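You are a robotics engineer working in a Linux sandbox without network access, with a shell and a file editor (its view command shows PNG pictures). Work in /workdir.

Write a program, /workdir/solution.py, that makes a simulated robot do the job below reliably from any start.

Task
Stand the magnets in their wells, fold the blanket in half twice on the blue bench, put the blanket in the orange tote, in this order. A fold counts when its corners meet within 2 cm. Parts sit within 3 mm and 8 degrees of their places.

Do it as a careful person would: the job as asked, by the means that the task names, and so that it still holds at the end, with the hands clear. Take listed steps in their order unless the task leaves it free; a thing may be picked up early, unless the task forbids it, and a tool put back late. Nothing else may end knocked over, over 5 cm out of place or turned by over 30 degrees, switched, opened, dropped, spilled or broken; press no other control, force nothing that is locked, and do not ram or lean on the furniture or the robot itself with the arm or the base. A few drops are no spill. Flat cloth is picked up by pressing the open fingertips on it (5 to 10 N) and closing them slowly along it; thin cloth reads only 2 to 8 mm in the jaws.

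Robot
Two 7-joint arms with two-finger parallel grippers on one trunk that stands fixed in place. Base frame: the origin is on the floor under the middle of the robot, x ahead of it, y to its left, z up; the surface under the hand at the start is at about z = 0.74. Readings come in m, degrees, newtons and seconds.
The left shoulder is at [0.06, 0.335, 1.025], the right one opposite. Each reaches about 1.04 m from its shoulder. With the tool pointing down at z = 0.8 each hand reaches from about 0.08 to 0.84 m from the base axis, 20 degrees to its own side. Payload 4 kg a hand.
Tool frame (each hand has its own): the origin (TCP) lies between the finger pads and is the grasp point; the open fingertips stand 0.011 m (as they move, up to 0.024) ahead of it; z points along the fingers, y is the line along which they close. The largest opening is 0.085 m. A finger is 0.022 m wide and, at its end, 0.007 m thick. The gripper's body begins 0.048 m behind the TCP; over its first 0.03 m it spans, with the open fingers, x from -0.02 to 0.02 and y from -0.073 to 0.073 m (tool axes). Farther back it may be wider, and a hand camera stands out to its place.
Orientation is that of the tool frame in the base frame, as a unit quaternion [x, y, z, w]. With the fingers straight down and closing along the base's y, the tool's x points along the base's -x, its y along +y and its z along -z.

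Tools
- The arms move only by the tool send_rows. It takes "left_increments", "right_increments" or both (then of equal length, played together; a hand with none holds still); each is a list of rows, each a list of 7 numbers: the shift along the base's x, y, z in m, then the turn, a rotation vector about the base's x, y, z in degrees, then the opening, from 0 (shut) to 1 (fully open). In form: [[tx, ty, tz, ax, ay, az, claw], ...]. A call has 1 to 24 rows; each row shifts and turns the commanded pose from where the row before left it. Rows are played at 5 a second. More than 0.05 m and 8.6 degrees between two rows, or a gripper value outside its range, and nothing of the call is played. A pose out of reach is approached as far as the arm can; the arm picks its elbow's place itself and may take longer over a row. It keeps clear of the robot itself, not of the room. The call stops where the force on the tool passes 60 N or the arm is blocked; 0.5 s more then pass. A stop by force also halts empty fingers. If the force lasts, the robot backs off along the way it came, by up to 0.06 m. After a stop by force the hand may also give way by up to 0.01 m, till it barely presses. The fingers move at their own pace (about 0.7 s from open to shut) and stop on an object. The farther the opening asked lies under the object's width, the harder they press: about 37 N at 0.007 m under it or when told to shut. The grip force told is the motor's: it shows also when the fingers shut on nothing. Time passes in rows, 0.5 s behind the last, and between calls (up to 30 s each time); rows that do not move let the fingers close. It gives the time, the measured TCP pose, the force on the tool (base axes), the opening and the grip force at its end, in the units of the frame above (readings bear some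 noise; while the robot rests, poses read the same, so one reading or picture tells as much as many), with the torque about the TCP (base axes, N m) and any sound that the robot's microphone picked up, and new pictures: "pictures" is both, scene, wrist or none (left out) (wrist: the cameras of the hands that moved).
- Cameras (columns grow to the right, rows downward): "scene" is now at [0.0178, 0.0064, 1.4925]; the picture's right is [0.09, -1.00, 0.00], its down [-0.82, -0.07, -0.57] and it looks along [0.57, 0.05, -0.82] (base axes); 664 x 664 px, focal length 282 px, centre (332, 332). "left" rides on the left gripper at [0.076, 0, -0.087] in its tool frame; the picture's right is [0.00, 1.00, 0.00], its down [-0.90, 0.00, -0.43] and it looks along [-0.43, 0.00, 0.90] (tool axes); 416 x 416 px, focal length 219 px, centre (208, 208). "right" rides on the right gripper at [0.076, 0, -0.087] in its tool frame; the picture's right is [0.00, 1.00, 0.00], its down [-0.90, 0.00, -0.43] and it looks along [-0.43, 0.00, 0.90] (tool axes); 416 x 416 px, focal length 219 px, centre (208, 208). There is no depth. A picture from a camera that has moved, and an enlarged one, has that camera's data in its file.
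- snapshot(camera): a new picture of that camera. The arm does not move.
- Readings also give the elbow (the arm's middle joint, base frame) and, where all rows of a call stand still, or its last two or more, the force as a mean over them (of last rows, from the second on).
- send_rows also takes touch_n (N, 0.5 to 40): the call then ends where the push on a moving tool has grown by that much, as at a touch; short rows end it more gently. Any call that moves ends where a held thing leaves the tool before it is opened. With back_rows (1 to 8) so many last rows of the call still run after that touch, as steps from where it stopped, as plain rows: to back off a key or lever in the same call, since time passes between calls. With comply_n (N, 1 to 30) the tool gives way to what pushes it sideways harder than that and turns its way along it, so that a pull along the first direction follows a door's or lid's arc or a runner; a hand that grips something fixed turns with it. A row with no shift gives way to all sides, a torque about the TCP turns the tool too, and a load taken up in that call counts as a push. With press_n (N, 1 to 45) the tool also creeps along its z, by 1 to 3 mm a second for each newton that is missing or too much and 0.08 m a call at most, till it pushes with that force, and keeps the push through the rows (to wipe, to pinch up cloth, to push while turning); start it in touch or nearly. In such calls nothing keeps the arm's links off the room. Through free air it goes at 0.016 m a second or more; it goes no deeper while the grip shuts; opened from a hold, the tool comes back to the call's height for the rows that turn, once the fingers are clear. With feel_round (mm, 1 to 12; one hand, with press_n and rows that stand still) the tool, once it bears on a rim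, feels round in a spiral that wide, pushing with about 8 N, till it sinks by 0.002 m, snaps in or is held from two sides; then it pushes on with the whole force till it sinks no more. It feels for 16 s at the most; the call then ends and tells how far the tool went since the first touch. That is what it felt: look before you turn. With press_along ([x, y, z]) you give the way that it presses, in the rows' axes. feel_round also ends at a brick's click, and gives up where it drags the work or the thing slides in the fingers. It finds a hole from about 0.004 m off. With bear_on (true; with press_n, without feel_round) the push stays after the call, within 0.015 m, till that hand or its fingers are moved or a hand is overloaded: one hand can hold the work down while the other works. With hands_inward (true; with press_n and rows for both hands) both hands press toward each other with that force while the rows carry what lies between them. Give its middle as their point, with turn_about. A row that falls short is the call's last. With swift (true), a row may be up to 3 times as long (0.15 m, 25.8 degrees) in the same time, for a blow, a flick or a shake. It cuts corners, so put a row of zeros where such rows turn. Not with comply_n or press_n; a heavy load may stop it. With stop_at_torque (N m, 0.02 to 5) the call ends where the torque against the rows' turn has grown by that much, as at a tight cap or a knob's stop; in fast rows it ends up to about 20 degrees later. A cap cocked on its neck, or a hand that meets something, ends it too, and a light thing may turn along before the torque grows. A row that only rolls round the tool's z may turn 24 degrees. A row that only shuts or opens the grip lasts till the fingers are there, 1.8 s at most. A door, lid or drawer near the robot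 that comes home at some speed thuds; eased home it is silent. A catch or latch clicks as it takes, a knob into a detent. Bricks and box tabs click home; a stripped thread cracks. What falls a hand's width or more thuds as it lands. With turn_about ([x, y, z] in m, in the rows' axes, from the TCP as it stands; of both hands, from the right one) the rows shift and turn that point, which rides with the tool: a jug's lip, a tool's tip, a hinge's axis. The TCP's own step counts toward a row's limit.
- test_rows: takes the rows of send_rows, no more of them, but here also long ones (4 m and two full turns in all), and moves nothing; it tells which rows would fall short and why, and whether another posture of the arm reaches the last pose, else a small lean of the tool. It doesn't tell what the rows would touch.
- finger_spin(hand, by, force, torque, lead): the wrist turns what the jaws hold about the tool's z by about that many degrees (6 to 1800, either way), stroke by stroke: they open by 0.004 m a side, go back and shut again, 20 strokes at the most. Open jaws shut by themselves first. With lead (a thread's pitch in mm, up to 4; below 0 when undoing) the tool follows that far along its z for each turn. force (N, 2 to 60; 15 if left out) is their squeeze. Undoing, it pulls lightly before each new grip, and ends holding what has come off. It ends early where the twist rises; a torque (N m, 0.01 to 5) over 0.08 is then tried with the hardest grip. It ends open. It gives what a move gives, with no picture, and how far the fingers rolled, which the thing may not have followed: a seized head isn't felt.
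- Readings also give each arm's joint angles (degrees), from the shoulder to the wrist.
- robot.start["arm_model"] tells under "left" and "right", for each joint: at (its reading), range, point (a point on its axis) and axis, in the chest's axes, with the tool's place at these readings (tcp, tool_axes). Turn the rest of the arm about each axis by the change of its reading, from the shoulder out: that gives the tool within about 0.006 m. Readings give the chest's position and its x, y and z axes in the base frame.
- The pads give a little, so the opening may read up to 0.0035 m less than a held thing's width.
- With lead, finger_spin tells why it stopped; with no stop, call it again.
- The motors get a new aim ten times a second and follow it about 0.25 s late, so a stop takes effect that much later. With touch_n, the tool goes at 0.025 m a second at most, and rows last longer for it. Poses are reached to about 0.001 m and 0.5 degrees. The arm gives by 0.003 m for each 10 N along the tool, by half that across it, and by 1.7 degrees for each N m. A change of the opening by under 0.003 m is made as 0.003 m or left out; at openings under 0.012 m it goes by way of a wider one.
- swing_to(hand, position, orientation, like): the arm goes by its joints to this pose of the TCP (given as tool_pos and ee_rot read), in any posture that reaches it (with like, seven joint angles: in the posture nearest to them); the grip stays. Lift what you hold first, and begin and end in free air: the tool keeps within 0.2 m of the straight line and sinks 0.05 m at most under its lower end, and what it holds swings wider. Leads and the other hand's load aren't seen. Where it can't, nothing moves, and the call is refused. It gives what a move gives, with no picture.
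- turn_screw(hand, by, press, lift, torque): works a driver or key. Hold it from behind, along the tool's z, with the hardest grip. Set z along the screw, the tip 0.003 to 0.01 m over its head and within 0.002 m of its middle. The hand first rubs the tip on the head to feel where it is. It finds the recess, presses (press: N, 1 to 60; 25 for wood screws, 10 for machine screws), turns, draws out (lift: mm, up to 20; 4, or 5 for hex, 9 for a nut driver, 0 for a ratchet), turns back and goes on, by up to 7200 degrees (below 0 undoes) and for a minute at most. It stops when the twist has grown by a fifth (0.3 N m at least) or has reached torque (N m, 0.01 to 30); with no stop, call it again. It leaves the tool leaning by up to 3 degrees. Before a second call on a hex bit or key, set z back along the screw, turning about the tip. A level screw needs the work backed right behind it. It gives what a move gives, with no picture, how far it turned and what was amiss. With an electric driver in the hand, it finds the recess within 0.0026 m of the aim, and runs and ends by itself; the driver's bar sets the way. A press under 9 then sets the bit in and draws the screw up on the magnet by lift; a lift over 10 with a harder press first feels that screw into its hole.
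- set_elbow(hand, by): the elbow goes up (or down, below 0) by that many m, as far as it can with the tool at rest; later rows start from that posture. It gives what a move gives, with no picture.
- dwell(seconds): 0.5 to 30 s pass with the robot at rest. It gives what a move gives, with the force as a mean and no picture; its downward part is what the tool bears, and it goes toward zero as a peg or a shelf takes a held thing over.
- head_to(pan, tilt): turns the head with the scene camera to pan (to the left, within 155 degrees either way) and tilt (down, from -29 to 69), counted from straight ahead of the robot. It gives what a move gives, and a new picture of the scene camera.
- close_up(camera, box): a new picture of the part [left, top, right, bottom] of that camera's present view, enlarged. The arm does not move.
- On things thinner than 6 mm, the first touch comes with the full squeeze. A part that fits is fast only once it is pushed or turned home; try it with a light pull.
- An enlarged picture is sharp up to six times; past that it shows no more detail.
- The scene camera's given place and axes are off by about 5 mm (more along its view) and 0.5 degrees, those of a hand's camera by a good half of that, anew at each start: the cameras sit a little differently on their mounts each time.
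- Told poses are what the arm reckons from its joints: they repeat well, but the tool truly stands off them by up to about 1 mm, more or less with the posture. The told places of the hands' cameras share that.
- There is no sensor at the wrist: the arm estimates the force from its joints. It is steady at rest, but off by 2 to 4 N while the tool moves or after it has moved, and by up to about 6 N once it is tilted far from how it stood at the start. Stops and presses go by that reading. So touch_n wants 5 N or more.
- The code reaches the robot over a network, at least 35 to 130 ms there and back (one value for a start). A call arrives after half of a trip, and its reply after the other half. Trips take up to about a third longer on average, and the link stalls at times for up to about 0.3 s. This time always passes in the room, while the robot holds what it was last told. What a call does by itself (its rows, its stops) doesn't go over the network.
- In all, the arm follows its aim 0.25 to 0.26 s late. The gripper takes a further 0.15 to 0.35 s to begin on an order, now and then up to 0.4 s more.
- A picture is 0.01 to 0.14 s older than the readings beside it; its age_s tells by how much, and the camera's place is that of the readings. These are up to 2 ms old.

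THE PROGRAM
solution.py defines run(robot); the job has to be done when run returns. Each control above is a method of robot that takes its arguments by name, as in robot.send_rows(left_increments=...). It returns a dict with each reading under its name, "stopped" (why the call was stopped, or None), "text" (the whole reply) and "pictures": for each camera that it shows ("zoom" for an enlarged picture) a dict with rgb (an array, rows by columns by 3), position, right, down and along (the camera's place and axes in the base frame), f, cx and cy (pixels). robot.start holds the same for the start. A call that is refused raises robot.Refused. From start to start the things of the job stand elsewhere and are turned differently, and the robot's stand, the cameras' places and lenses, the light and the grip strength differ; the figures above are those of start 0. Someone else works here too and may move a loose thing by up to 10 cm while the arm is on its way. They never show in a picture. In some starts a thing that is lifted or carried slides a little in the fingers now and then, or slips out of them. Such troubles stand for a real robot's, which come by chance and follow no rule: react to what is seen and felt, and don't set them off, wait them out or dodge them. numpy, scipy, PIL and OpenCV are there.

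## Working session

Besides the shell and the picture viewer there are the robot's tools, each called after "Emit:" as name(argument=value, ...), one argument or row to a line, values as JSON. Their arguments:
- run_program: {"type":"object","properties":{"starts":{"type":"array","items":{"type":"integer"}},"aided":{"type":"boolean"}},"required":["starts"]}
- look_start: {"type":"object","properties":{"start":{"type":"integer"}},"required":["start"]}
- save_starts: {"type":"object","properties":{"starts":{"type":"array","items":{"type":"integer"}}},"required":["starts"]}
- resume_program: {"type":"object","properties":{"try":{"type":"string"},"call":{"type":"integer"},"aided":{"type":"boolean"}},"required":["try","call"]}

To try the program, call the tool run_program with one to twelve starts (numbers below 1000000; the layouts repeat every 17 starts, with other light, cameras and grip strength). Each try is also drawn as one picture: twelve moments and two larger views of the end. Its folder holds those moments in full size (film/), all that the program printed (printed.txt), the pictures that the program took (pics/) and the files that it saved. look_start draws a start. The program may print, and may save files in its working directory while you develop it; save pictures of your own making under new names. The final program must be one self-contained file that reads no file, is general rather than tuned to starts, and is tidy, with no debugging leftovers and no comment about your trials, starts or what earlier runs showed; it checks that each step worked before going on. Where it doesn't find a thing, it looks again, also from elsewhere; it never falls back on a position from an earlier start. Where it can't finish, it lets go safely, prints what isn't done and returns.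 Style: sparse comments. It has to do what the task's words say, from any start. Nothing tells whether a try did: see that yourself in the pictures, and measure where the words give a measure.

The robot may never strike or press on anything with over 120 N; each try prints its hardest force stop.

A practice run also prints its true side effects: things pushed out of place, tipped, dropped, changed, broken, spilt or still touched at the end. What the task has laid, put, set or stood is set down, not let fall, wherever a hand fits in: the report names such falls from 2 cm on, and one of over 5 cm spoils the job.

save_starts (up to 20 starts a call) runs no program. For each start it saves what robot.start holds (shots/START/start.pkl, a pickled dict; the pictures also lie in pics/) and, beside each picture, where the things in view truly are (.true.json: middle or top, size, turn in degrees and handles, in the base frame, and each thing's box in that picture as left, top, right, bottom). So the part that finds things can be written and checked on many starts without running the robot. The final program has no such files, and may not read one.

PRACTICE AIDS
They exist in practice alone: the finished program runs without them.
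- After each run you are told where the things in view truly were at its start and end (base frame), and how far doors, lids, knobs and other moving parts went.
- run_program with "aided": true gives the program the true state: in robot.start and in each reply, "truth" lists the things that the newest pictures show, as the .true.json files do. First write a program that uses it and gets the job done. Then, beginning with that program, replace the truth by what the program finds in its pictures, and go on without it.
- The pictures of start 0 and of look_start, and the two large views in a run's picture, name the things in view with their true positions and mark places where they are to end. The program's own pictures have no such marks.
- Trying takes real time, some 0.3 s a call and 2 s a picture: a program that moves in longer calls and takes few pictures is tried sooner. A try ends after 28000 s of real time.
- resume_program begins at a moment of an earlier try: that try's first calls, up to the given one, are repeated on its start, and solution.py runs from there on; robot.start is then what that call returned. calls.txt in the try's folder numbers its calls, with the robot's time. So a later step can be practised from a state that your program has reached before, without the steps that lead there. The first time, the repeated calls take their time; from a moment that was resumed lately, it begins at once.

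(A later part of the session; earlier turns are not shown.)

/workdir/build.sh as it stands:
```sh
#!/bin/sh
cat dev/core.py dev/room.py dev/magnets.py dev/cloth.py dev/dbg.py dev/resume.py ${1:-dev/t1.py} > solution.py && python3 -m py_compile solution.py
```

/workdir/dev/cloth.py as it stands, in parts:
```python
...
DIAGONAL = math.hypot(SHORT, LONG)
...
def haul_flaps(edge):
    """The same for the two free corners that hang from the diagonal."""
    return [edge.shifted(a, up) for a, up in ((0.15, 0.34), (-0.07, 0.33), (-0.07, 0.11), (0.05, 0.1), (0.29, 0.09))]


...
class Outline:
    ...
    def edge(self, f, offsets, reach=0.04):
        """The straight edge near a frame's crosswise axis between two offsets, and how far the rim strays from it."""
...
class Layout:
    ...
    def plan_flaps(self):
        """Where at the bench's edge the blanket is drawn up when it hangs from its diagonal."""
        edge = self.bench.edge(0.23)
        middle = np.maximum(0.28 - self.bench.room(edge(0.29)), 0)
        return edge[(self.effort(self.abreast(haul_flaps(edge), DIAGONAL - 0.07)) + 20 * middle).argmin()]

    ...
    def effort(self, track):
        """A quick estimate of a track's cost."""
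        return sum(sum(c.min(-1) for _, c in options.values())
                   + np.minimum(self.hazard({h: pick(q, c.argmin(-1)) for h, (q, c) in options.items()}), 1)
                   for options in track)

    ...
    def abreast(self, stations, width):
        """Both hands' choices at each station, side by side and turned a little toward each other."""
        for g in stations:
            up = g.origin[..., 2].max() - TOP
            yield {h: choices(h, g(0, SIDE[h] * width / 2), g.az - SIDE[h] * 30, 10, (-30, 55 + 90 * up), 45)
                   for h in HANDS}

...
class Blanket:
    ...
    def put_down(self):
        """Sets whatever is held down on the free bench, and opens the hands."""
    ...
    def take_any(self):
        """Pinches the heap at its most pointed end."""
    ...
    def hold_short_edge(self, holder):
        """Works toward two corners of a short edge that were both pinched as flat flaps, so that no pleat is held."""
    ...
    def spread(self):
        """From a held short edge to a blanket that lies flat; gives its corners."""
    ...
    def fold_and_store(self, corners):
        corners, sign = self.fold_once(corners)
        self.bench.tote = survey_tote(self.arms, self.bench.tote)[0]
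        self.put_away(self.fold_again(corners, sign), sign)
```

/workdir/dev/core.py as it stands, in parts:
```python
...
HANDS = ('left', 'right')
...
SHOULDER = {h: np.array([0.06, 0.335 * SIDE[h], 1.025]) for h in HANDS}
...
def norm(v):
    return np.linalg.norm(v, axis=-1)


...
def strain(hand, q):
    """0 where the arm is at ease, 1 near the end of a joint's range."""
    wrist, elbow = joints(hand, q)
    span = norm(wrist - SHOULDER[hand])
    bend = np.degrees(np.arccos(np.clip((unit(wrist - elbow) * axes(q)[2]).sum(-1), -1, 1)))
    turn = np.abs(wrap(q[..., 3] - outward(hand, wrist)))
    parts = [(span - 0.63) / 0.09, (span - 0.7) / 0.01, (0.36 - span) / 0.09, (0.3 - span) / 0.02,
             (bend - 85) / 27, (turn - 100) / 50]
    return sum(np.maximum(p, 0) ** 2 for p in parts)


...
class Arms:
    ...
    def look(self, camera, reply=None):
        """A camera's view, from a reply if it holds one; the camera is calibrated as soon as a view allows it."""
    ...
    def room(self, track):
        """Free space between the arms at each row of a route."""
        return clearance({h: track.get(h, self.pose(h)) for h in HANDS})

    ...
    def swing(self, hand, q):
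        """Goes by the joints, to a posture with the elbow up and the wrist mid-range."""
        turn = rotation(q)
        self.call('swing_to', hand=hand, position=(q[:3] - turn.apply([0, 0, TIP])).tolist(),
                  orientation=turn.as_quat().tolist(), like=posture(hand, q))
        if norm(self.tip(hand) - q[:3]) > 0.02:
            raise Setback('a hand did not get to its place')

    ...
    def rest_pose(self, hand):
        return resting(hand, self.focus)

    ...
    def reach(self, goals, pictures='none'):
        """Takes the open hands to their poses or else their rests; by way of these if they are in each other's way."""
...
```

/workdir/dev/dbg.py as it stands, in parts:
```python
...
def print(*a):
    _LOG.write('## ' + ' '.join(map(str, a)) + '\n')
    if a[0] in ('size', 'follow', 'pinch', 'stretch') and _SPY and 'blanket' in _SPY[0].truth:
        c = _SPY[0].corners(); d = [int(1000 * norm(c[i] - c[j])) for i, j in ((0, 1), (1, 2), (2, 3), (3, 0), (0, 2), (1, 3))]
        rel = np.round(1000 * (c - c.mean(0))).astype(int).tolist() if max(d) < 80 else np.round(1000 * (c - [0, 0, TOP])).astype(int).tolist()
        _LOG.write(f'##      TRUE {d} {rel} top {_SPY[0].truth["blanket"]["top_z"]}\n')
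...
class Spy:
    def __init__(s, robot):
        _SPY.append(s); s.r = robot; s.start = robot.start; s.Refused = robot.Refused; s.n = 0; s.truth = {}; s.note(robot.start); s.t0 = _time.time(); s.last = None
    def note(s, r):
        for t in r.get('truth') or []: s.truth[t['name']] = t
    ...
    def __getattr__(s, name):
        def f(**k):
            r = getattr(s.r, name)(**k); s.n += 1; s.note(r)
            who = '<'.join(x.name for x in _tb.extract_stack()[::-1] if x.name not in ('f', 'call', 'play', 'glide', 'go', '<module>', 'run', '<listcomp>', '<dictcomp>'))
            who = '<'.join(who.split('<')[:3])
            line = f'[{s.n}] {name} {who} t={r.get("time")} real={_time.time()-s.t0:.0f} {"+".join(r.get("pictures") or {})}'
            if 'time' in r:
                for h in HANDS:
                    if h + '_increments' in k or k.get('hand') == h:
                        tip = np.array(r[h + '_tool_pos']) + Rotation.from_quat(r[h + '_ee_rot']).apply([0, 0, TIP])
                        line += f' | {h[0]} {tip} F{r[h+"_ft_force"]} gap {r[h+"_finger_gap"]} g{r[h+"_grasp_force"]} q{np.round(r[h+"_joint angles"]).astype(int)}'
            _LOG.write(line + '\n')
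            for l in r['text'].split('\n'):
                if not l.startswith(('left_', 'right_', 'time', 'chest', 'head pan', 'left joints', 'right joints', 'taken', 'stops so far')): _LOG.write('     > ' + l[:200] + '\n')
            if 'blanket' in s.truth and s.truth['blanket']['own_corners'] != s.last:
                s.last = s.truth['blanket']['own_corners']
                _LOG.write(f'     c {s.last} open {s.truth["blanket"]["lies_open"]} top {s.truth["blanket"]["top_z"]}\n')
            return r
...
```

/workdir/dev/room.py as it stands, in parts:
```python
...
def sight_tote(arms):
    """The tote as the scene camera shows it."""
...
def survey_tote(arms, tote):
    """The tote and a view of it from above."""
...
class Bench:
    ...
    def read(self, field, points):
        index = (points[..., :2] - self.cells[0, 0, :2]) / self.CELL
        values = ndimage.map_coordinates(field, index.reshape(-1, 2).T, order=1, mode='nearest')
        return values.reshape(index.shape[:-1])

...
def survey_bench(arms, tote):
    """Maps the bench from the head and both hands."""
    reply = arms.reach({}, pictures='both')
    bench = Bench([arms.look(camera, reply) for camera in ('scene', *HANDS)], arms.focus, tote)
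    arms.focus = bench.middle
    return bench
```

```bash
cd /workdir && cat dev/magnets.py; cat dev/off.py dev/chk_plan.py
```

```text
# ---------------------------------------------------------------- the magnets

KNOB, KNOB_LEVEL, WELL, WELL_DEPTH, WELL_LEVEL = 0.011, 0.029, 0.017, 0.01, 0.011
CARRY = 0.047


def knobs(view, level=KNOB_LEVEL):
    return [p for p in view.patches(view.deep_blue(), TOP + level) if 0.65 * KNOB < p.radius < 1.6 * KNOB]


def wells(view):
    red = view.r - (view.g + view.b) / 2
    floors = (view.r > 1.2 * view.g) & (red > 15) & (red > 0.45 * ndimage.maximum_filter(red, 7))
    return [p for p in view.patches(floors, TOP + WELL_LEVEL) if 0.75 * WELL < p.radius < 1.2 * WELL and p.roundness > 0.75]


def apart(a, b):
    return norm((a - b)[..., :2])


def nearest(patches, point):
    best = min(patches, key=lambda p: apart(p.middle, point), default=None)
    if best is None or apart(best.middle, point) > 0.02:
        raise Setback('a magnet or a well is not where it was seen')
    return best


def lying_way(knob):
    """The way from the stem to the knob of a magnet that lies on its side."""
    spread = knob.points - knob.middle
    along, across = np.linalg.svd(spread, full_matrices=False)[2][:2]
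    return along * np.sign((spread @ along) @ (spread @ across) ** 2)


def gripping(point, az, tilt, foot):
    """The pose in which the fingertips hold the knob of a magnet that stands at a point."""
    q = pose(at(point, TOP + foot + KNOB_LEVEL), az, tilt)
    return moved(q, 0.011 * axes(q)[2])


def peering(point, az, tilt):
    """A pose from which the hand's camera looks steeply down on a point, past the fingers."""
    q = pose(at(point, TOP + 0.075), az, np.minimum(tilt, 30))
    x, _, z = axes(q)
    slant = np.radians(np.clip(0, q[..., 4:5] - 20, q[..., 4:5] + 8))
    return moved(q, at(0.111 * z - 0.076 * x, 0) - 0.15 * np.tan(slant) * way(q[..., 3]))


class Magnets:
    def __init__(self, arms, tote):
        self.arms, self.tote = arms, tote
        self.seats = []

    def loose(self, view):
        """The magnets in view that have not been stood in a well."""
        return [p.middle for p in knobs(view) if self.tote.outside(p.middle) < 0.25
                and all(apart(p.middle, self.tote(*seat)) > 0.01 for seat in self.seats)]

    def survey(self):
        """The loose magnets and the empty wells."""
        self.tote, view = survey_tote(self.arms, self.tote)
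        seen = [p.middle for p in knobs(view, FLOOR + KNOB_LEVEL)]
        self.seats = [seat for seat in self.seats if any(apart(p, self.tote(*seat)) < 0.006 for p in seen)]
        print('survey', len(self.seats), np.array(self.loose(view)).ravel(), len(wells(view)))
        return self.loose(view), [p.middle for p in wells(view) if self.tote.outside(p.middle) < -WELL]

    def search(self):
        """Looks for loose magnets all round the tote."""
        for ahead, left in ((0.2, 0), (-0.25, 0), (0, -0.25), (0, 0.3), (0.25, -0.2), (0.25, 0.3)):
            spot = self.tote(ahead, left, 0.3)
            hand = nearer(spot)
            q = eye(hand, spot, 0.3)
            if strain(hand, q) < 1:
                loose = [p for p in self.loose(self.arms.view_at(hand, q)) if self.tote.outside(p) > 0]
                if loose:
                    return loose
        return []

    def foot(self, magnet):
        return FLOOR * (self.tote.outside(magnet) < 0)

    def effort(self, hand, q):
        idle = OTHER[hand]
        return (strain(hand, q) + straightness(hand, q) + (wrap(q[..., 3] - outward(hand, q)) / 250) ** 2
                + 5 * (clearance({hand: q, idle: self.arms.rest_pose(idle)}) < 0.08))

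    def plan(self, magnet, well, others):
        """The hand, its tilt, and its headings at the magnet and at the well."""
        tote, tilts = self.tote, np.arange(-25, 41, 5)
        picks = gripping(magnet, (tote.az + np.arange(0, 360, 15))[:, None], tilts, 0)
        drops = gripping(well, (tote.az + np.arange(0, 360, 90))[:, None], tilts, FLOOR)
        x, y, z = (a[..., None, :] for a in axes(picks))
        edges = np.array(list(itertools.product((-0.011, 0, 0.011), (-0.028, -0.018, 0.018, 0.028), (0, 0.02))))
        fingers = picks[..., None, :3] + edges[:, :1] * x + edges[:, 1:2] * y - edges[:, 2:] * z
        divider = abs(tote.local(fingers)[0] - tote.divider(well)) + np.maximum(tote.outside(fingers), 0)
        room = np.min([abs(tote.outside(fingers)), divider, *(apart(fingers, p) - KNOB for p in others)], 0).min(-1)
        plans = []
        for h in HANDS:
            pick_cost, drop_cost = (self.effort(h, q) + strain(h, peering(p, q[..., 3], tilts))
                                    for q, p in ((picks, magnet), (drops, well)))
            pick_cost += (np.maximum(0.012 - room, 0) / 0.008) ** 2
            drop_cost[1::2] += 0.15
            cost = pick_cost.min(0) + drop_cost.min(0) + (tilts / 45) ** 2
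            i = cost.argmin()
            plans.append((cost[i], h, tilts[i], picks[pick_cost[:, i].argmin(), i, 3], drops[drop_cost[:, i].argmin(), i, 3]))
        print('plan', min(plans))
        return min(plans)[1:]

    def calibrate(self, hand):
        for spot in (self.tote(0.1, 0.25), self.tote(0.05), self.tote(0, 0.2), self.tote(0.3, 0.2)):
            if hand not in self.arms.shift:
                self.arms.view_at(hand, eye(hand, spot, 0.1))

    def carry(self, hand, *points, **options):
        self.arms.go(hand, *points, **options)
        if not self.arms.holds(hand):
            raise Setback('the magnet slipped out')

    def grasp(self, hand, q):
        """Comes down round the knob and grips it."""
        arms = self.arms
        arms.go(hand, moved(q, 0.045 * UP), moved(q, 0.028 * UP))
        arms.go(hand, q, step=0.005, ease=False, touch_n=8)
        if arms.tip(hand)[2] > q[2] + 0.011:
            raise Setback('something is in the way of the fingers')
        arms.grip([hand], 0)
        print('miss', q[:3] - arms.tip(hand), arms.gap(hand))
        if not KNOB < arms.gap(hand) < 2.4 * KNOB:
            raise Setback('missed the magnet')

    def lower(self, hand, q):
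        """Comes down toward a pose until the magnet bears on something; gives the height that is left."""
        self.carry(hand, moved(q, -0.008 * UP), step=0.0025, ease=False, touch_n=7)
        return self.arms.tip(hand)[2] - q[2]

    def bring(self, hand, q, up=0.02):
        """Carries the magnet over the tote's rim, and down to just above a pose."""
        here = self.arms.pose(hand)
        z = max(here[2], q[2] + CARRY - FLOOR)
        self.carry(hand, moved(here, (z - here[2]) * UP), moved(q, (z - q[2]) * UP), step=0.035)
        self.carry(hand, moved(q, up * UP), step=0.005, ease=False, touch_n=8)

    def set_upright(self, hand, view, magnet):
        """Lays a tipped magnet out on the tote's floor, where there is room to turn it onto its base."""
        arms, foot = self.arms, self.foot(magnet)
        knob = nearest(knobs(view, foot + KNOB), magnet)
        axis = lying_way(knob)
        flips, tilts = np.array([0, 180])[:, None, None], np.arange(0, 31, 10)[:, None]
        ways = self.tote.az + np.arange(0, 360, 15)
        spots = self.tote(0, 0, FLOOR) + 0.06 * way(ways)
        start = pose(at(knob.middle + 0.004 * axis, TOP + foot + 0.004), heading(axis) + flips, tilts)
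        start[..., 2] += KNOB * np.sin(np.radians(tilts))
        rest = pose(spots, ways + flips, tilts)
        rest[..., 2] = start[..., 2] - foot + FLOOR
        under, over = pose(spots + 0.006 * UP, ways, -25), pose(spots + 0.03 * UP, ways, 55)
        cost = sum(self.effort(hand, q) for q in (start, rest, under, over)) + (tilts / 30) ** 2
        i, j, k = np.unravel_index(cost.argmin(), cost.shape)
        print('upright', cost.min(), knob.middle, axis, start[i, j, 0], rest[i, j, k])
        arms.claw[hand] = 0.04 / STROKE
        self.grasp(hand, start[i, j, 0])
        self.bring(hand, rest[i, j, k], 0.008)
        self.lower(hand, rest[i, j, k])
        arms.grip([hand], 0.04)
        arms.rise(hand, z=TOP + 0.06)
        knob = nearest(knobs(arms.view_from(hand, peering(spots[k], ways[k], 0), rest=2), FLOOR + KNOB), spots[k])
        axis = lying_way(knob)
        self.grasp(hand, pose(at(knob.middle + 0.002 * axis, under[k, 2]), heading(axis), -25))
        self.bring(hand, over[k], 0.014)
        self.lower(hand, over[k])
        arms.grip([hand], 0.045)

    def insert(self, hand, q):
        """Lowers the held magnet into a well, trying round the aim if it lands on the rim."""
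        self.bring(hand, q, WELL_DEPTH + 0.005)
        for offset in (np.zeros(3), *0.0017 * way(q[3] + np.array([0, 180, 60, 240, 120, 300]))):
            if offset.any():
                self.carry(hand, moved(self.arms.pose(hand), 0.004 * UP), moved(q, offset + (WELL_DEPTH + 0.005) * UP))
            height = self.lower(hand, moved(q, offset))
            print('height', height, q[:3] - self.arms.tip(hand))
            if height < 0.7 * WELL_DEPTH:
                return
        raise Setback('the magnet did not go into its well')

    def move(self, magnet, well, others):
        """Looks closely at the well and at the magnet, and brings the one into the other."""
        arms, foot = self.arms, self.foot(magnet)
        hand, tilt, pick_az, drop_az = self.plan(magnet, well, others)
        self.calibrate(hand)
        arms.reach({hand: moved(peering(well, drop_az, tilt), 0.04 * UP)})
        arms.claw[hand] = (0.031 if foot else 0.036) / STROKE
        grip = None
        try:
            if well is not magnet:
                well = nearest(wells(arms.view_from(hand, peering(well, drop_az, tilt), rest=2)), well).middle
            view = arms.view_from(hand, peering(magnet, pick_az, tilt), rest=2)
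            knob = nearest(knobs(view, foot + KNOB_LEVEL), magnet)
            print('knob', knob.middle, knob.radius, knob.roundness, 'well', well)
            if knob.roundness < 0.84:
                return self.set_upright(hand, view, knob.middle)
            q = gripping(knob.middle, pick_az, tilt, foot)
            self.grasp(hand, q)
            grip = arms.pose(hand)
            ahead = (q - grip)[:3] @ way(pick_az)
            if well is magnet:
                grip = pose(self.tote(0, 0, grip[2] - TOP), pick_az, tilt)
                raise Setback('a magnet covers the last well')
            self.insert(hand, gripping(well - ahead * way(drop_az), drop_az, tilt, FLOOR + grip[2] - q[2]))
            self.seats.append(self.tote.local(well))
        except Setback as setback:
            print('setback', setback)
            if arms.holds(hand):
                grip = pose(self.tote(0, 0, 0.03), *arms.pose(hand)[3:]) if grip is None else grip
                self.bring(hand, grip, 0.012)
                self.lower(hand, moved(grip, -0.015 * UP))
        finally:
            arms.grip([hand], max(0.031, arms.gap(hand)))
            arms.rise(hand, z=TOP + 0.08)

    def stand(self):
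        """Stands the magnets in the wells; tells whether all wells are full."""
        for _ in range(16):
            loose, empty = self.survey()
            empty = empty or [p for p in loose if self.tote.outside(p) < 0]
            if self.seats and not empty:
                return True
            loose = loose or self.search()
            if not loose or not empty:
                break
            magnet = min(loose, key=self.tote.outside)
            others = [p for p in loose if p is not magnet] + [self.tote(*seat) for seat in self.seats]
            self.move(magnet, max(empty, key=lambda p: apart(p, magnet)), others)
        return False
import sys, json, time, pickle, glob
exec(''.join(open(f'/workdir/dev/{f}.py').read() for f in ('core','room','magnets','cloth')))
from PIL import Image
np.set_printoptions(precision=4,suppress=True,linewidth=200,legacy='1.25')
def start(s): return pickle.load(open(f'/workdir/shots/{s}/start.pkl','rb'))
def truth(s,cam='scene'):
    d=json.load(open(f'/workdir/shots/{s}/pics/000_{cam}.true.json')); return d if isinstance(d,list) else d['things']
def load(png):
    d=json.load(open(png[:-4]+'.json')); d['rgb']=np.array(Image.open(png).convert('RGB')); return d
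def balanced(p): return View(p, View(p).white_balance())
def tool_of(p, hand='right'):
    S=start(0); q=S['pictures'][hand]; R0=Rotation.from_quat(S[hand+'_ee_rot']).as_matrix()
    A0=np.array([q['right'],q['down'],q['along']]); A=np.array([p['right'],p['down'],p['along']])
    R=A.T@A0@R0; off=R0.T@(np.array(q['position'])-S[hand+'_tool_pos'])
    return np.array(p['position'])-R@off, Rotation.from_matrix(R)
def calibrated(run, hand='right'):
    fs=sorted(glob.glob(f'{run}/pics/*_{hand}.png'))[1:]
    gain=View(load(fs[0])).white_balance(); sh=[]
    for f in fs:
        p=load(f); x=View(p).mount_error(*tool_of(p,hand),0.0852)
        if x is not None: sh.append(x)
    return fs,gain,np.array(sh)
exec(open('/workdir/dev/off.py').read()); exec(open('/workdir/dev/resume.py').read())
np.set_printoptions(precision=2,suppress=True,linewidth=200,legacy='1.25')
class R: start={}
def show(name,tr):
    print('  ',name,'clr',np.array([clearance(p) for p in tr]))
    for h in HANDS: print('      ',h[0],' '.join('%.2f(%d,%d,%d)'%(norm(joints(h,p[h])[0]-SHOULDER[h]),wrap(p[h][3]-outward(h,joints(h,p[h])[0])),p[h][4],p[h][5]) for p in tr))
for s in map(int,sys.argv[1:] or [0,2,3,4,5,1,7,9,14,15]):
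    T={t['name']:t for t in truth(s)}['tote']
    _,bench=resumed(R,T['centre'][:2],wrap(T['yaw']+90.0)); t=time.time(); tote=bench.tote
    L=Layout(bench); uv=lambda f: (np.array(tote.local(f.origin)), float(wrap(f.az-tote.az)))
    print('=====',s,'axis',np.array(tote.local(L.axis)),'flaps',uv(L.flaps),L.keeper,'sheet',uv(L.sheet),'%.1fs'%(time.time()-t))
    go=lambda tr:[L.pair(o)[0] for o in tr]
    show('spread',go(L.spreading(L.sheet,0.29)))
    gr=L.astride(L.sheet,SHORT)[0]; place=tote.shifted(0.0275); st,f,sign=L.plan_folds(L.sheet,place); piece=f
    show('fold1 %s'%(uv(piece),),[gr]+go(L.track(L.sheet,gr,st)))
    place=tote.shifted(0.0275)
    gr=L.astride(f,LONG/2)[0]
    show('fold2',[gr]+go(L.track(f,gr,trail(f,sign,SHORT/2,LOOP))))
    f=f.shifted(sign*0.08); gr=L.astride(f,LONG/2)[0]
    show('tote',[gr]+go(L.track(f,gr,L.into_tote(place,f,sign,SHORT/2)))); print('   %.1fs'%(time.time()-t))
```

```bash
cd /workdir && python3 - <<'E'
import re
p='dev/core.py'; s=open(p).read()
s=s.replace("""             (bend - 85) / 27, (turn - 100) / 50]""","""             (bend - 85) / 27, (turn - 100) / 50, (0.2 - norm((wrist - SHOULDER[hand])[..., :2])) / 0.12]""")
open(p,'w').write(s)
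p='dev/cloth.py'; s=open(p).read()
s=s.replace("""        middle = np.maximum(0.28 - self.bench.room(edge(0.29)), 0)
        return edge[(self.effort(self.abreast(haul_flaps(edge), DIAGONAL - 0.07)) + 20 * middle).argmin()]""","""        cramped = sum(np.maximum(0.06 - self.bench.read(self.bench.clutter, edge(0.29, s * 0.27)), 0) for s in (-1, 1))
        return edge[(self.effort(self.abreast(haul_flaps(edge), DIAGONAL - 0.07)) + 60 * cramped).argmin()]""")
open(p,'w').write(s)
E
python3 dev/chk_plan2.py 2 3 4 15 1 7 9 0 5 14 | grep -v tail | grep -A3 -E '=====|flaps' | grep -vE '^--' | head -90
```

```text
===== 2 flaps (array([-0.21,  0.35]), 0.0) sheet (array([0.07, 0.33]), -7.5) 0.5s
       l 0.63/0.27(0,45,0) 0.45/0.23(0,45,0) 0.42/0.34(0,40,0) 0.42/0.34(0,40,0) 0.42/0.34(0,40,0) 0.42/0.34(0,40,0)
       r 0.49/0.36(0,25,0) 0.49/0.36(0,25,0) 0.49/0.36(0,25,0) 0.57/0.53(0,35,0) 0.63/0.63(28,25,0) 0.68/0.68(1,40,0)
       l 0.49/0.36(0,25,0) 0.49/0.36(0,25,0) 0.49/0.36(0,25,0) 0.51/0.45(0,25,0) 0.51/0.51(-19,10,0) 0.62/0.62(-16,20,0)
   flaps clr [0.42 0.42 0.3  0.32 0.37 0.42 0.18 0.13 0.23 0.13] head [0.23 0.34 0.37 0.15 0.11 0.09 0.13 0.03 0.09 0.04]
       l 0.63/0.57(-55,10,0) 0.62/0.50(-61,15,0) 0.50/0.34(-76,10,0) 0.37/0.34(-76,10,0) 0.45/0.43(-64,10,0) 0.63/0.62(-54,15,0) 0.63/0.62(-54,15,0) 0.63/0.62(-54,15,0) 0.36/0.26(0,25,0) 0.42/0.41(18,10,0)
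       r 0.64/0.59(-2,15,0) 0.62/0.50(-6,20,0) 0.55/0.40(-24,10,0) 0.43/0.40(-24,10,0) 0.50/0.48(-12,10,0) 0.63/0.62(1,20,0) 0.55/0.51(0,35,0) 0.65/0.65(-35,40,0) 0.63/0.62(1,20,0) 0.63/0.62(1,20,0)
   spread clr [0.18 0.18 0.16 0.16] head [0.01 0.13 0.09 0.06]
===== 3 flaps (array([-0.21,  0.35]), 0.0) sheet (array([0.07, 0.33]), -7.5) 0.4s
       l 0.62/0.30(0,50,0) 0.45/0.23(0,45,0) 0.38/0.29(0,40,0) 0.38/0.29(0,40,0) 0.38/0.29(0,40,0) 0.38/0.29(0,40,0)
       r 0.49/0.36(0,25,0) 0.49/0.36(0,25,0) 0.49/0.36(0,25,0) 0.60/0.54(0,25,0) 0.62/0.62(48,15,0) 0.64/0.64(25,35,0)
       l 0.49/0.36(0,25,0) 0.49/0.36(0,25,0) 0.49/0.36(0,25,0) 0.47/0.40(0,25,0) 0.49/0.49(-39,10,0) 0.63/0.63(-29,10,0)
   flaps clr [0.41 0.41 0.38 0.39 0.41 0.42 0.18 0.13 0.24 0.13] head [0.23 0.35 0.37 0.15 0.11 0.1  0.13 0.03 0.1  0.04]
       l 0.60/0.54(-45,10,0) 0.61/0.47(-47,10,0) 0.46/0.27(-62,10,0) 0.36/0.32(-48,-5,0) 0.40/0.38(-52,10,0) 0.62/0.61(-43,10,0) 0.62/0.61(-43,10,0) 0.62/0.61(-43,10,0) 0.38/0.29(0,25,0) 0.46/0.45(30,10,0)
       r 0.62/0.57(6,10,0) 0.63/0.50(3,10,0) 0.49/0.32(-14,10,0) 0.36/0.32(-14,10,0) 0.44/0.42(-2,10,0) 0.62/0.60(9,15,0) 0.58/0.52(0,25,0) 0.63/0.63(-47,30,0) 0.62/0.60(9,15,0) 0.62/0.60(9,15,0)
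   spread clr [0.18 0.18 0.16 0.16] head [0.01 0.13 0.09 0.06]
===== 4 flaps (array([-0.21,  0.37]), 0.0) sheet (array([0.06, 0.38]), 82.5) 0.4s
       l 0.64/0.51(0,80,0) 0.61/0.51(0,55,0) 0.62/0.58(0,45,0) 0.62/0.58(0,45,0) 0.62/0.58(0,45,0) 0.62/0.58(0,45,0)
       r 0.49/0.36(0,25,0) 0.49/0.36(0,25,0) 0.49/0.36(0,25,0) 0.39/0.30(0,25,0) 0.40/0.40(51,10,0) 0.52/0.52(36,10,0)
       l 0.49/0.36(0,25,0) 0.49/0.36(0,25,0) 0.49/0.36(0,25,0) 0.60/0.57(0,35,0) 0.64/0.64(-36,35,0) 0.71/0.71(-25,40,0)!
   flaps clr [0.4  0.4  0.41 0.36 0.39 0.4  0.18 0.08 0.23 0.15] head [0.23 0.35 0.24 0.14 0.01 0.1  0.1  0.04 0.1  0.04]
       l 0.65/0.64(-12,50,0) 0.63/0.57(-14,50,0) 0.64/0.52(-52,20,0) 0.58/0.56(-47,10,0) 0.63/0.62(-30,20,0) 0.69/0.69(-11,55,0) 0.69/0.69(-11,55,0) 0.69/0.69(-11,55,0) 0.63/0.58(0,25,0) 0.64/0.64(0,25,0)
       r 0.44/0.36(21,10,0) 0.48/0.29(18,10,0) 0.41/0.17(-6,-5,0) 0.33/0.31(-3,-30,0) 0.36/0.33(7,-15,0) 0.44/0.42(22,10,0) 0.38/0.28(0,25,0) 0.49/0.48(-62,10,0) 0.44/0.42(22,10,0) 0.44/0.42(22,10,0)
   spread clr [0.19 0.19 0.05 0.05] head [0.09 0.11 0.04 0.02]
===== 15 flaps (array([-0.21,  0.36]), 0.0) sheet (array([0.06, 0.33]), 0.0) 0.4s
       l 0.62/0.34(0,55,0) 0.46/0.25(0,45,0) 0.38/0.29(0,35,0) 0.38/0.29(0,35,0) 0.38/0.29(0,35,0) 0.38/0.29(0,35,0)
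       r 0.49/0.36(0,25,0) 0.49/0.36(0,25,0) 0.49/0.36(0,25,0) 0.53/0.47(0,25,0) 0.58/0.57(54,10,0) 0.63/0.63(28,20,0)
       l 0.49/0.36(0,25,0) 0.49/0.36(0,25,0) 0.49/0.36(0,25,0) 0.50/0.43(0,25,0) 0.51/0.51(-28,10,0) 0.63/0.63(-22,15,0)
   flaps clr [0.41 0.41 0.41 0.37 0.41 0.41 0.21 0.14 0.23 0.13] head [0.23 0.35 0.37 0.15 0.11 0.1  0.13 0.04 0.1  0.04]
       l 0.59/0.52(-35,10,0) 0.59/0.45(-36,10,0) 0.44/0.24(-43,10,0) 0.36/0.33(-29,-10,0) 0.38/0.35(-38,10,0) 0.61/0.59(-35,10,0) 0.61/0.59(-35,10,0) 0.61/0.59(-35,10,0) 0.42/0.33(0,25,0) 0.51/0.51(39,10,0)
       r 0.60/0.54(15,10,0) 0.61/0.47(13,10,0) 0.46/0.27(0,10,0) 0.36/0.33(0,0,0) 0.40/0.38(8,10,0) 0.62/0.61(17,10,0) 0.52/0.46(0,25,0) 0.63/0.63(-54,15,0) 0.62/0.61(17,10,0) 0.62/0.61(17,10,0)
   spread clr [0.18 0.19 0.16 0.15] head [0.04 0.15 0.09 0.06]
===== 1 flaps (array([-0.21,  0.37]), 0.0) sheet (array([0.06, 0.33]), 0.0) 0.4s
       l 0.61/0.27(0,50,0) 0.55/0.39(0,45,0) 0.60/0.56(0,45,0) 0.60/0.56(0,45,0) 0.60/0.56(0,45,0) 0.60/0.56(0,45,0)
       r 0.49/0.36(0,25,0) 0.49/0.36(0,25,0) 0.49/0.36(0,25,0) 0.51/0.45(0,25,0) 0.51/0.51(-7,10,0) 0.62/0.62(-5,20,0)
       l 0.49/0.36(0,25,0) 0.49/0.36(0,25,0) 0.49/0.36(0,25,0) 0.49/0.42(0,25,0) 0.48/0.48(2,10,0) 0.62/0.62(2,15,0)
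   flaps clr [0.41 0.41 0.4  0.36 0.38 0.41 0.22 0.13 0.25 0.13] head [0.23 0.35 0.37 0.15 0.11 0.1  0.13 0.04 0.1  0.04]
       l 0.50/0.42(-38,10,0) 0.52/0.36(-40,10,0) 0.42/0.18(-41,0,0) 0.34/0.32(-14,-25,0) 0.36/0.33(-33,-5,0) 0.51/0.49(-37,10,0) 0.51/0.49(-37,10,0) 0.51/0.49(-37,10,0) 0.36/0.26(-26,25,0) 0.43/0.43(46,10,0)
       r 0.52/0.44(10,10,0) 0.54/0.38(7,10,0) 0.42/0.20(-18,10,0) 0.34/0.31(-11,-10,0) 0.35/0.32(0,5,0) 0.53/0.51(13,10,0) 0.47/0.40(0,25,0) 0.60/0.60(-60,10,0) 0.53/0.51(13,10,0) 0.53/0.51(13,10,0)
   spread clr [0.18 0.18 0.15 0.13] head [0.03 0.13 0.09 0.06]
===== 7 flaps (array([-0.21,  0.35]), 0.0) sheet (array([0.06, 0.43]), 0.0) 0.4s
       l 0.63/0.30(0,50,0) 0.56/0.41(0,45,0) 0.61/0.57(0,45,0) 0.61/0.57(0,45,0) 0.61/0.57(0,45,0) 0.61/0.57(0,45,0)
       r 0.49/0.36(0,25,0) 0.49/0.36(0,25,0) 0.49/0.36(0,25,0) 0.50/0.43(0,25,0) 0.49/0.49(-3,10,0) 0.63/0.63(-2,15,0)
       l 0.49/0.36(0,25,0) 0.49/0.36(0,25,0) 0.49/0.36(0,25,0) 0.49/0.43(0,25,0) 0.49/0.48(3,10,0) 0.63/0.63(2,15,0)
   flaps clr [0.41 0.41 0.4  0.36 0.38 0.41 0.24 0.13 0.22 0.13] head [0.23 0.35 0.37 0.13 0.11 0.1  0.13 0.04 0.1  0.04]
       l 0.52/0.45(-9,10,0) 0.54/0.38(-5,10,0) 0.42/0.20(20,10,0) 0.35/0.31(12,-10,0) 0.36/0.32(1,5,0) 0.53/0.51(-12,10,0) 0.53/0.51(-12,10,0) 0.53/0.51(-12,10,0) 0.48/0.41(0,25,0) 0.61/0.61(61,10,0)
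       r 0.50/0.43(39,10,0) 0.52/0.36(41,10,0) 0.42/0.19(44,0,0) 0.34/0.32(16,-25,0) 0.36/0.33(35,-5,0) 0.51/0.50(38,10,0) 0.35/0.25(-26,25,0) 0.42/0.42(-45,10,0) 0.51/0.50(38,10,0) 0.51/0.50(38,10,0)
   spread clr [0.18 0.18 0.14 0.14] head [0.03 0.13 0.09 0.06]
===== 9 flaps (array([-0.21,  0.35]), 0.0) sheet (array([0.06, 0.49]), 0.0) 0.3s
       l 0.61/0.27(0,50,0) 0.53/0.37(0,45,0) 0.57/0.52(0,45,0) 0.57/0.52(0,45,0) 0.57/0.52(0,45,0) 0.57/0.52(0,45,0)
       r 0.49/0.36(0,25,0) 0.49/0.36(0,25,0) 0.49/0.36(0,25,0) 0.46/0.39(0,25,0) 0.45/0.44(-6,10,0) 0.61/0.61(-4,10,0)
       l 0.49/0.36(0,25,0) 0.49/0.36(0,25,0) 0.49/0.36(0,25,0) 0.47/0.40(0,25,0) 0.46/0.46(8,10,0) 0.63/0.62(6,10,0)
   flaps clr [0.41 0.41 0.33 0.34 0.38 0.41 0.18 0.12 0.18 0.11] head [0.23 0.35 0.37 0.11 0.11 0.1  0.13 0.04 0.1  0.04]
       l 0.50/0.42(0,10,0) 0.53/0.36(4,10,0) 0.43/0.22(38,10,0) 0.35/0.32(25,-10,0) 0.37/0.34(13,0,0) 0.50/0.49(-4,10,0) 0.50/0.49(-4,10,0) 0.50/0.49(-4,10,0) 0.49/0.42(0,25,0) 0.63/0.63(67,10,0)
       r 0.47/0.39(48,10,0) 0.50/0.32(52,10,0) 0.42/0.18(43,-5,0) 0.34/0.32(10,-30,0) 0.35/0.32(29,-10,0) 0.48/0.46(45,10,0) 0.38/0.27(0,15,0) 0.37/0.37(-42,5,0) 0.48/0.46(45,10,0) 0.48/0.46(45,10,0)
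   spread clr [0.17 0.19 0.12 0.12] head [0.03 0.11 0.09 0.06]
===== 0 flaps (array([-0.21,  0.35]), 0.0) sheet (array([0.07, 0.33]), -7.5) 0.4s
       l 0.61/0.27(0,50,0) 0.44/0.23(0,45,0) 0.40/0.32(0,40,0) 0.40/0.32(0,40,0) 0.40/0.32(0,40,0) 0.40/0.32(0,40,0)
       r 0.49/0.36(0,25,0) 0.49/0.36(0,25,0) 0.49/0.36(0,25,0) 0.63/0.58(0,25,0) 0.63/0.63(47,20,0) 0.64/0.64(4,40,0)
       l 0.49/0.36(0,25,0) 0.49/0.36(0,25,0) 0.49/0.36(0,25,0) 0.52/0.46(0,25,0) 0.53/0.52(-14,10,0) 0.64/0.64(-11,20,0)
   flaps clr [0.42 0.42 0.33 0.35 0.41 0.42 0.17 0.14 0.24 0.13] head [0.23 0.35 0.37 0.15 0.11 0.1  0.13 0.03 0.1  0.04]
       l 0.61/0.55(-50,10,0) 0.62/0.49(-53,10,0) 0.48/0.30(-70,10,0) 0.36/0.33(-60,0,0) 0.42/0.40(-58,10,0) 0.64/0.62(-48,10,0) 0.64/0.62(-48,10,0) 0.64/0.62(-48,10,0) 0.37/0.28(0,25,0) 0.43/0.43(24,10,0)
       r 0.62/0.56(2,15,0) 0.63/0.50(-1,15,0) 0.52/0.36(-20,10,0) 0.39/0.36(-20,10,0) 0.47/0.45(-8,10,0) 0.64/0.62(5,15,0) 0.61/0.56(0,25,0) 0.64/0.64(-31,30,0) 0.64/0.62(5,15,0) 0.64/0.62(5,15,0)
   spread clr [0.18 0.18 0.16 0.16] head [0.01 0.13 0.09 0.06]
===== 5 flaps (array([-0.21,  0.37]), 0.0) sheet (array([0.06, 0.33]), 0.0) 0.3s
       l 0.63/0.30(0,50,0) 0.46/0.25(0,45,0) 0.40/0.32(0,40,0) 0.40/0.32(0,40,0) 0.40/0.32(0,40,0) 0.40/0.32(0,40,0)
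       r 0.49/0.36(0,25,0) 0.49/0.36(0,25,0) 0.49/0.36(0,25,0) 0.52/0.46(0,25,0) 0.54/0.54(35,10,0) 0.63/0.63(29,20,0)
       l 0.49/0.36(0,25,0) 0.49/0.36(0,25,0) 0.49/0.36(0,25,0) 0.52/0.46(0,25,0) 0.52/0.52(-1,10,0) 0.63/0.63(-1,20,0)
   flaps clr [0.41 0.41 0.4  0.38 0.4  0.41 0.22 0.13 0.24 0.13] head [0.23 0.35 0.37 0.15 0.11 0.1  0.13 0.04 0.1  0.04]
       l 0.54/0.47(-37,10,0) 0.56/0.40(-39,10,0) 0.43/0.21(-43,5,0) 0.35/0.31(-17,-15,0) 0.36/0.33(-38,5,0) 0.56/0.54(-36,10,0) 0.56/0.54(-36,10,0) 0.56/0.54(-36,10,0) 0.38/0.29(0,25,0) 0.46/0.46(42,10,0)
       r 0.56/0.49(12,10,0) 0.57/0.43(9,10,0) 0.44/0.23(-9,10,0) 0.35/0.32(-6,-5,0) 0.36/0.33(4,10,0) 0.57/0.56(14,10,0) 0.49/0.43(0,25,0) 0.62/0.62(-56,10,0) 0.57/0.56(14,10,0) 0.57/0.56(14,10,0)
   spread clr [0.18 0.17 0.15 0.15] head [0.04 0.14 0.09 0.06]
===== 14 flaps (array([-0.21,  0.37]), 0.0) sheet (array([0.06, 0.33]), 0.0) 0.4s
       l 0.63/0.31(0,50,0) 0.48/0.29(0,45,0) 0.45/0.38(0,40,0) 0.45/0.38(0,40,0) 0.45/0.38(0,40,0) 0.45/0.38(0,40,0)
       r 0.49/0.36(0,25,0) 0.49/0.36(0,25,0) 0.49/0.36(0,25,0) 0.58/0.53(0,25,0) 0.61/0.61(35,10,0) 0.64/0.64(13,30,0)
       l 0.49/0.36(0,25,0) 0.49/0.36(0,25,0) 0.49/0.36(0,25,0) 0.48/0.42(0,25,0) 0.50/0.49(-33,10,0) 0.62/0.62(-26,15,0)
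   flaps clr [0.41 0.41 0.4  0.38 0.41 0.42 0.19 0.14 0.24 0.13] head [0.23 0.35 0.37 0.15 0.11 0.1  0.13 0.04 0.1  0.04]
       l 0.59/0.53(-42,10,0) 0.60/0.46(-44,10,0) 0.45/0.26(-56,10,0) 0.35/0.31(-43,-5,0) 0.39/0.37(-48,10,0) 0.62/0.60(-40,10,0) 0.62/0.60(-40,10,0) 0.62/0.60(-40,10,0) 0.39/0.31(0,25,0) 0.47/0.47(33,10,0)
       r 0.61/0.56(9,10,0) 0.62/0.49(6,10,0) 0.48/0.30(-10,10,0) 0.37/0.33(-9,5,0) 0.43/0.40(0,10,0) 0.61/0.59(12,15,0) 0.56/0.50(0,25,0) 0.64/0.64(-42,20,0) 0.61/0.59(12,15,0) 0.61/0.59(12,15,0)
   spread clr [0.16 0.19 0.16 0.15] head [0.04 0.15 0.09 0.06]
```

```bash
cd /workdir && cat > dev/t28.py <<'E'

def run(robot):
    robot = Spy(robot); robot.cap = 300
    try:
        arms = Arms(robot)
        for h in HANDS: arms.swing(h, arms.rest_pose(h))
        for h in HANDS: arms.look(h)
        tote = survey_tote(arms, sight_tote(arms))[0]
        b = Blanket(arms, survey_bench(arms, tote), 0.0275)
        for attempt in range(3):
            try:
                b.hold_short_edge(b.take_any())
                print('STAGE edge', arms.now['time'])
                robot.cap = 420
                corners = b.spread()
                print('STAGE flat', arms.now['time'])
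                b.fold_and_store(corners)
                print('STAGE done', arms.now['time'])
                arms.reach({})
                break
            except Setback as e:
                print('SETBACK', e, arms.now['time'], '<'.join(x.name for x in _tb.extract_tb(e.__traceback__)[::-1]))
                arms.look('scene')
                if arms.now['time'] > 150: break
                b.put_down()
    except Exception:
        print(_tb.format_exc())
        robot.cap = 1e9
        arms.look('scene')
E
python3 - <<'E'
p='/workdir/dev/dbg.py'; s=open(p).read()
s=s.replace("s.last = None\n","s.last = None; s.cap = 1e9; s.t = 0\n")
s=s.replace("""            r = getattr(s.r, name)(**k); s.n += 1; s.note(r)
""","""            if s.t > s.cap: raise TimeoutError('cap')
            r = getattr(s.r, name)(**k); s.n += 1; s.note(r); s.t = r.get('time') or s.t
""")
s=s.replace("('size', 'follow', 'pinch', 'stretch')","('size', 'follow', 'pinch', 'stretch', 'tail', 'flap')")
open(p,'w').write(s)
E
./build.sh dev/t28.py
```

```text
(no output)
```

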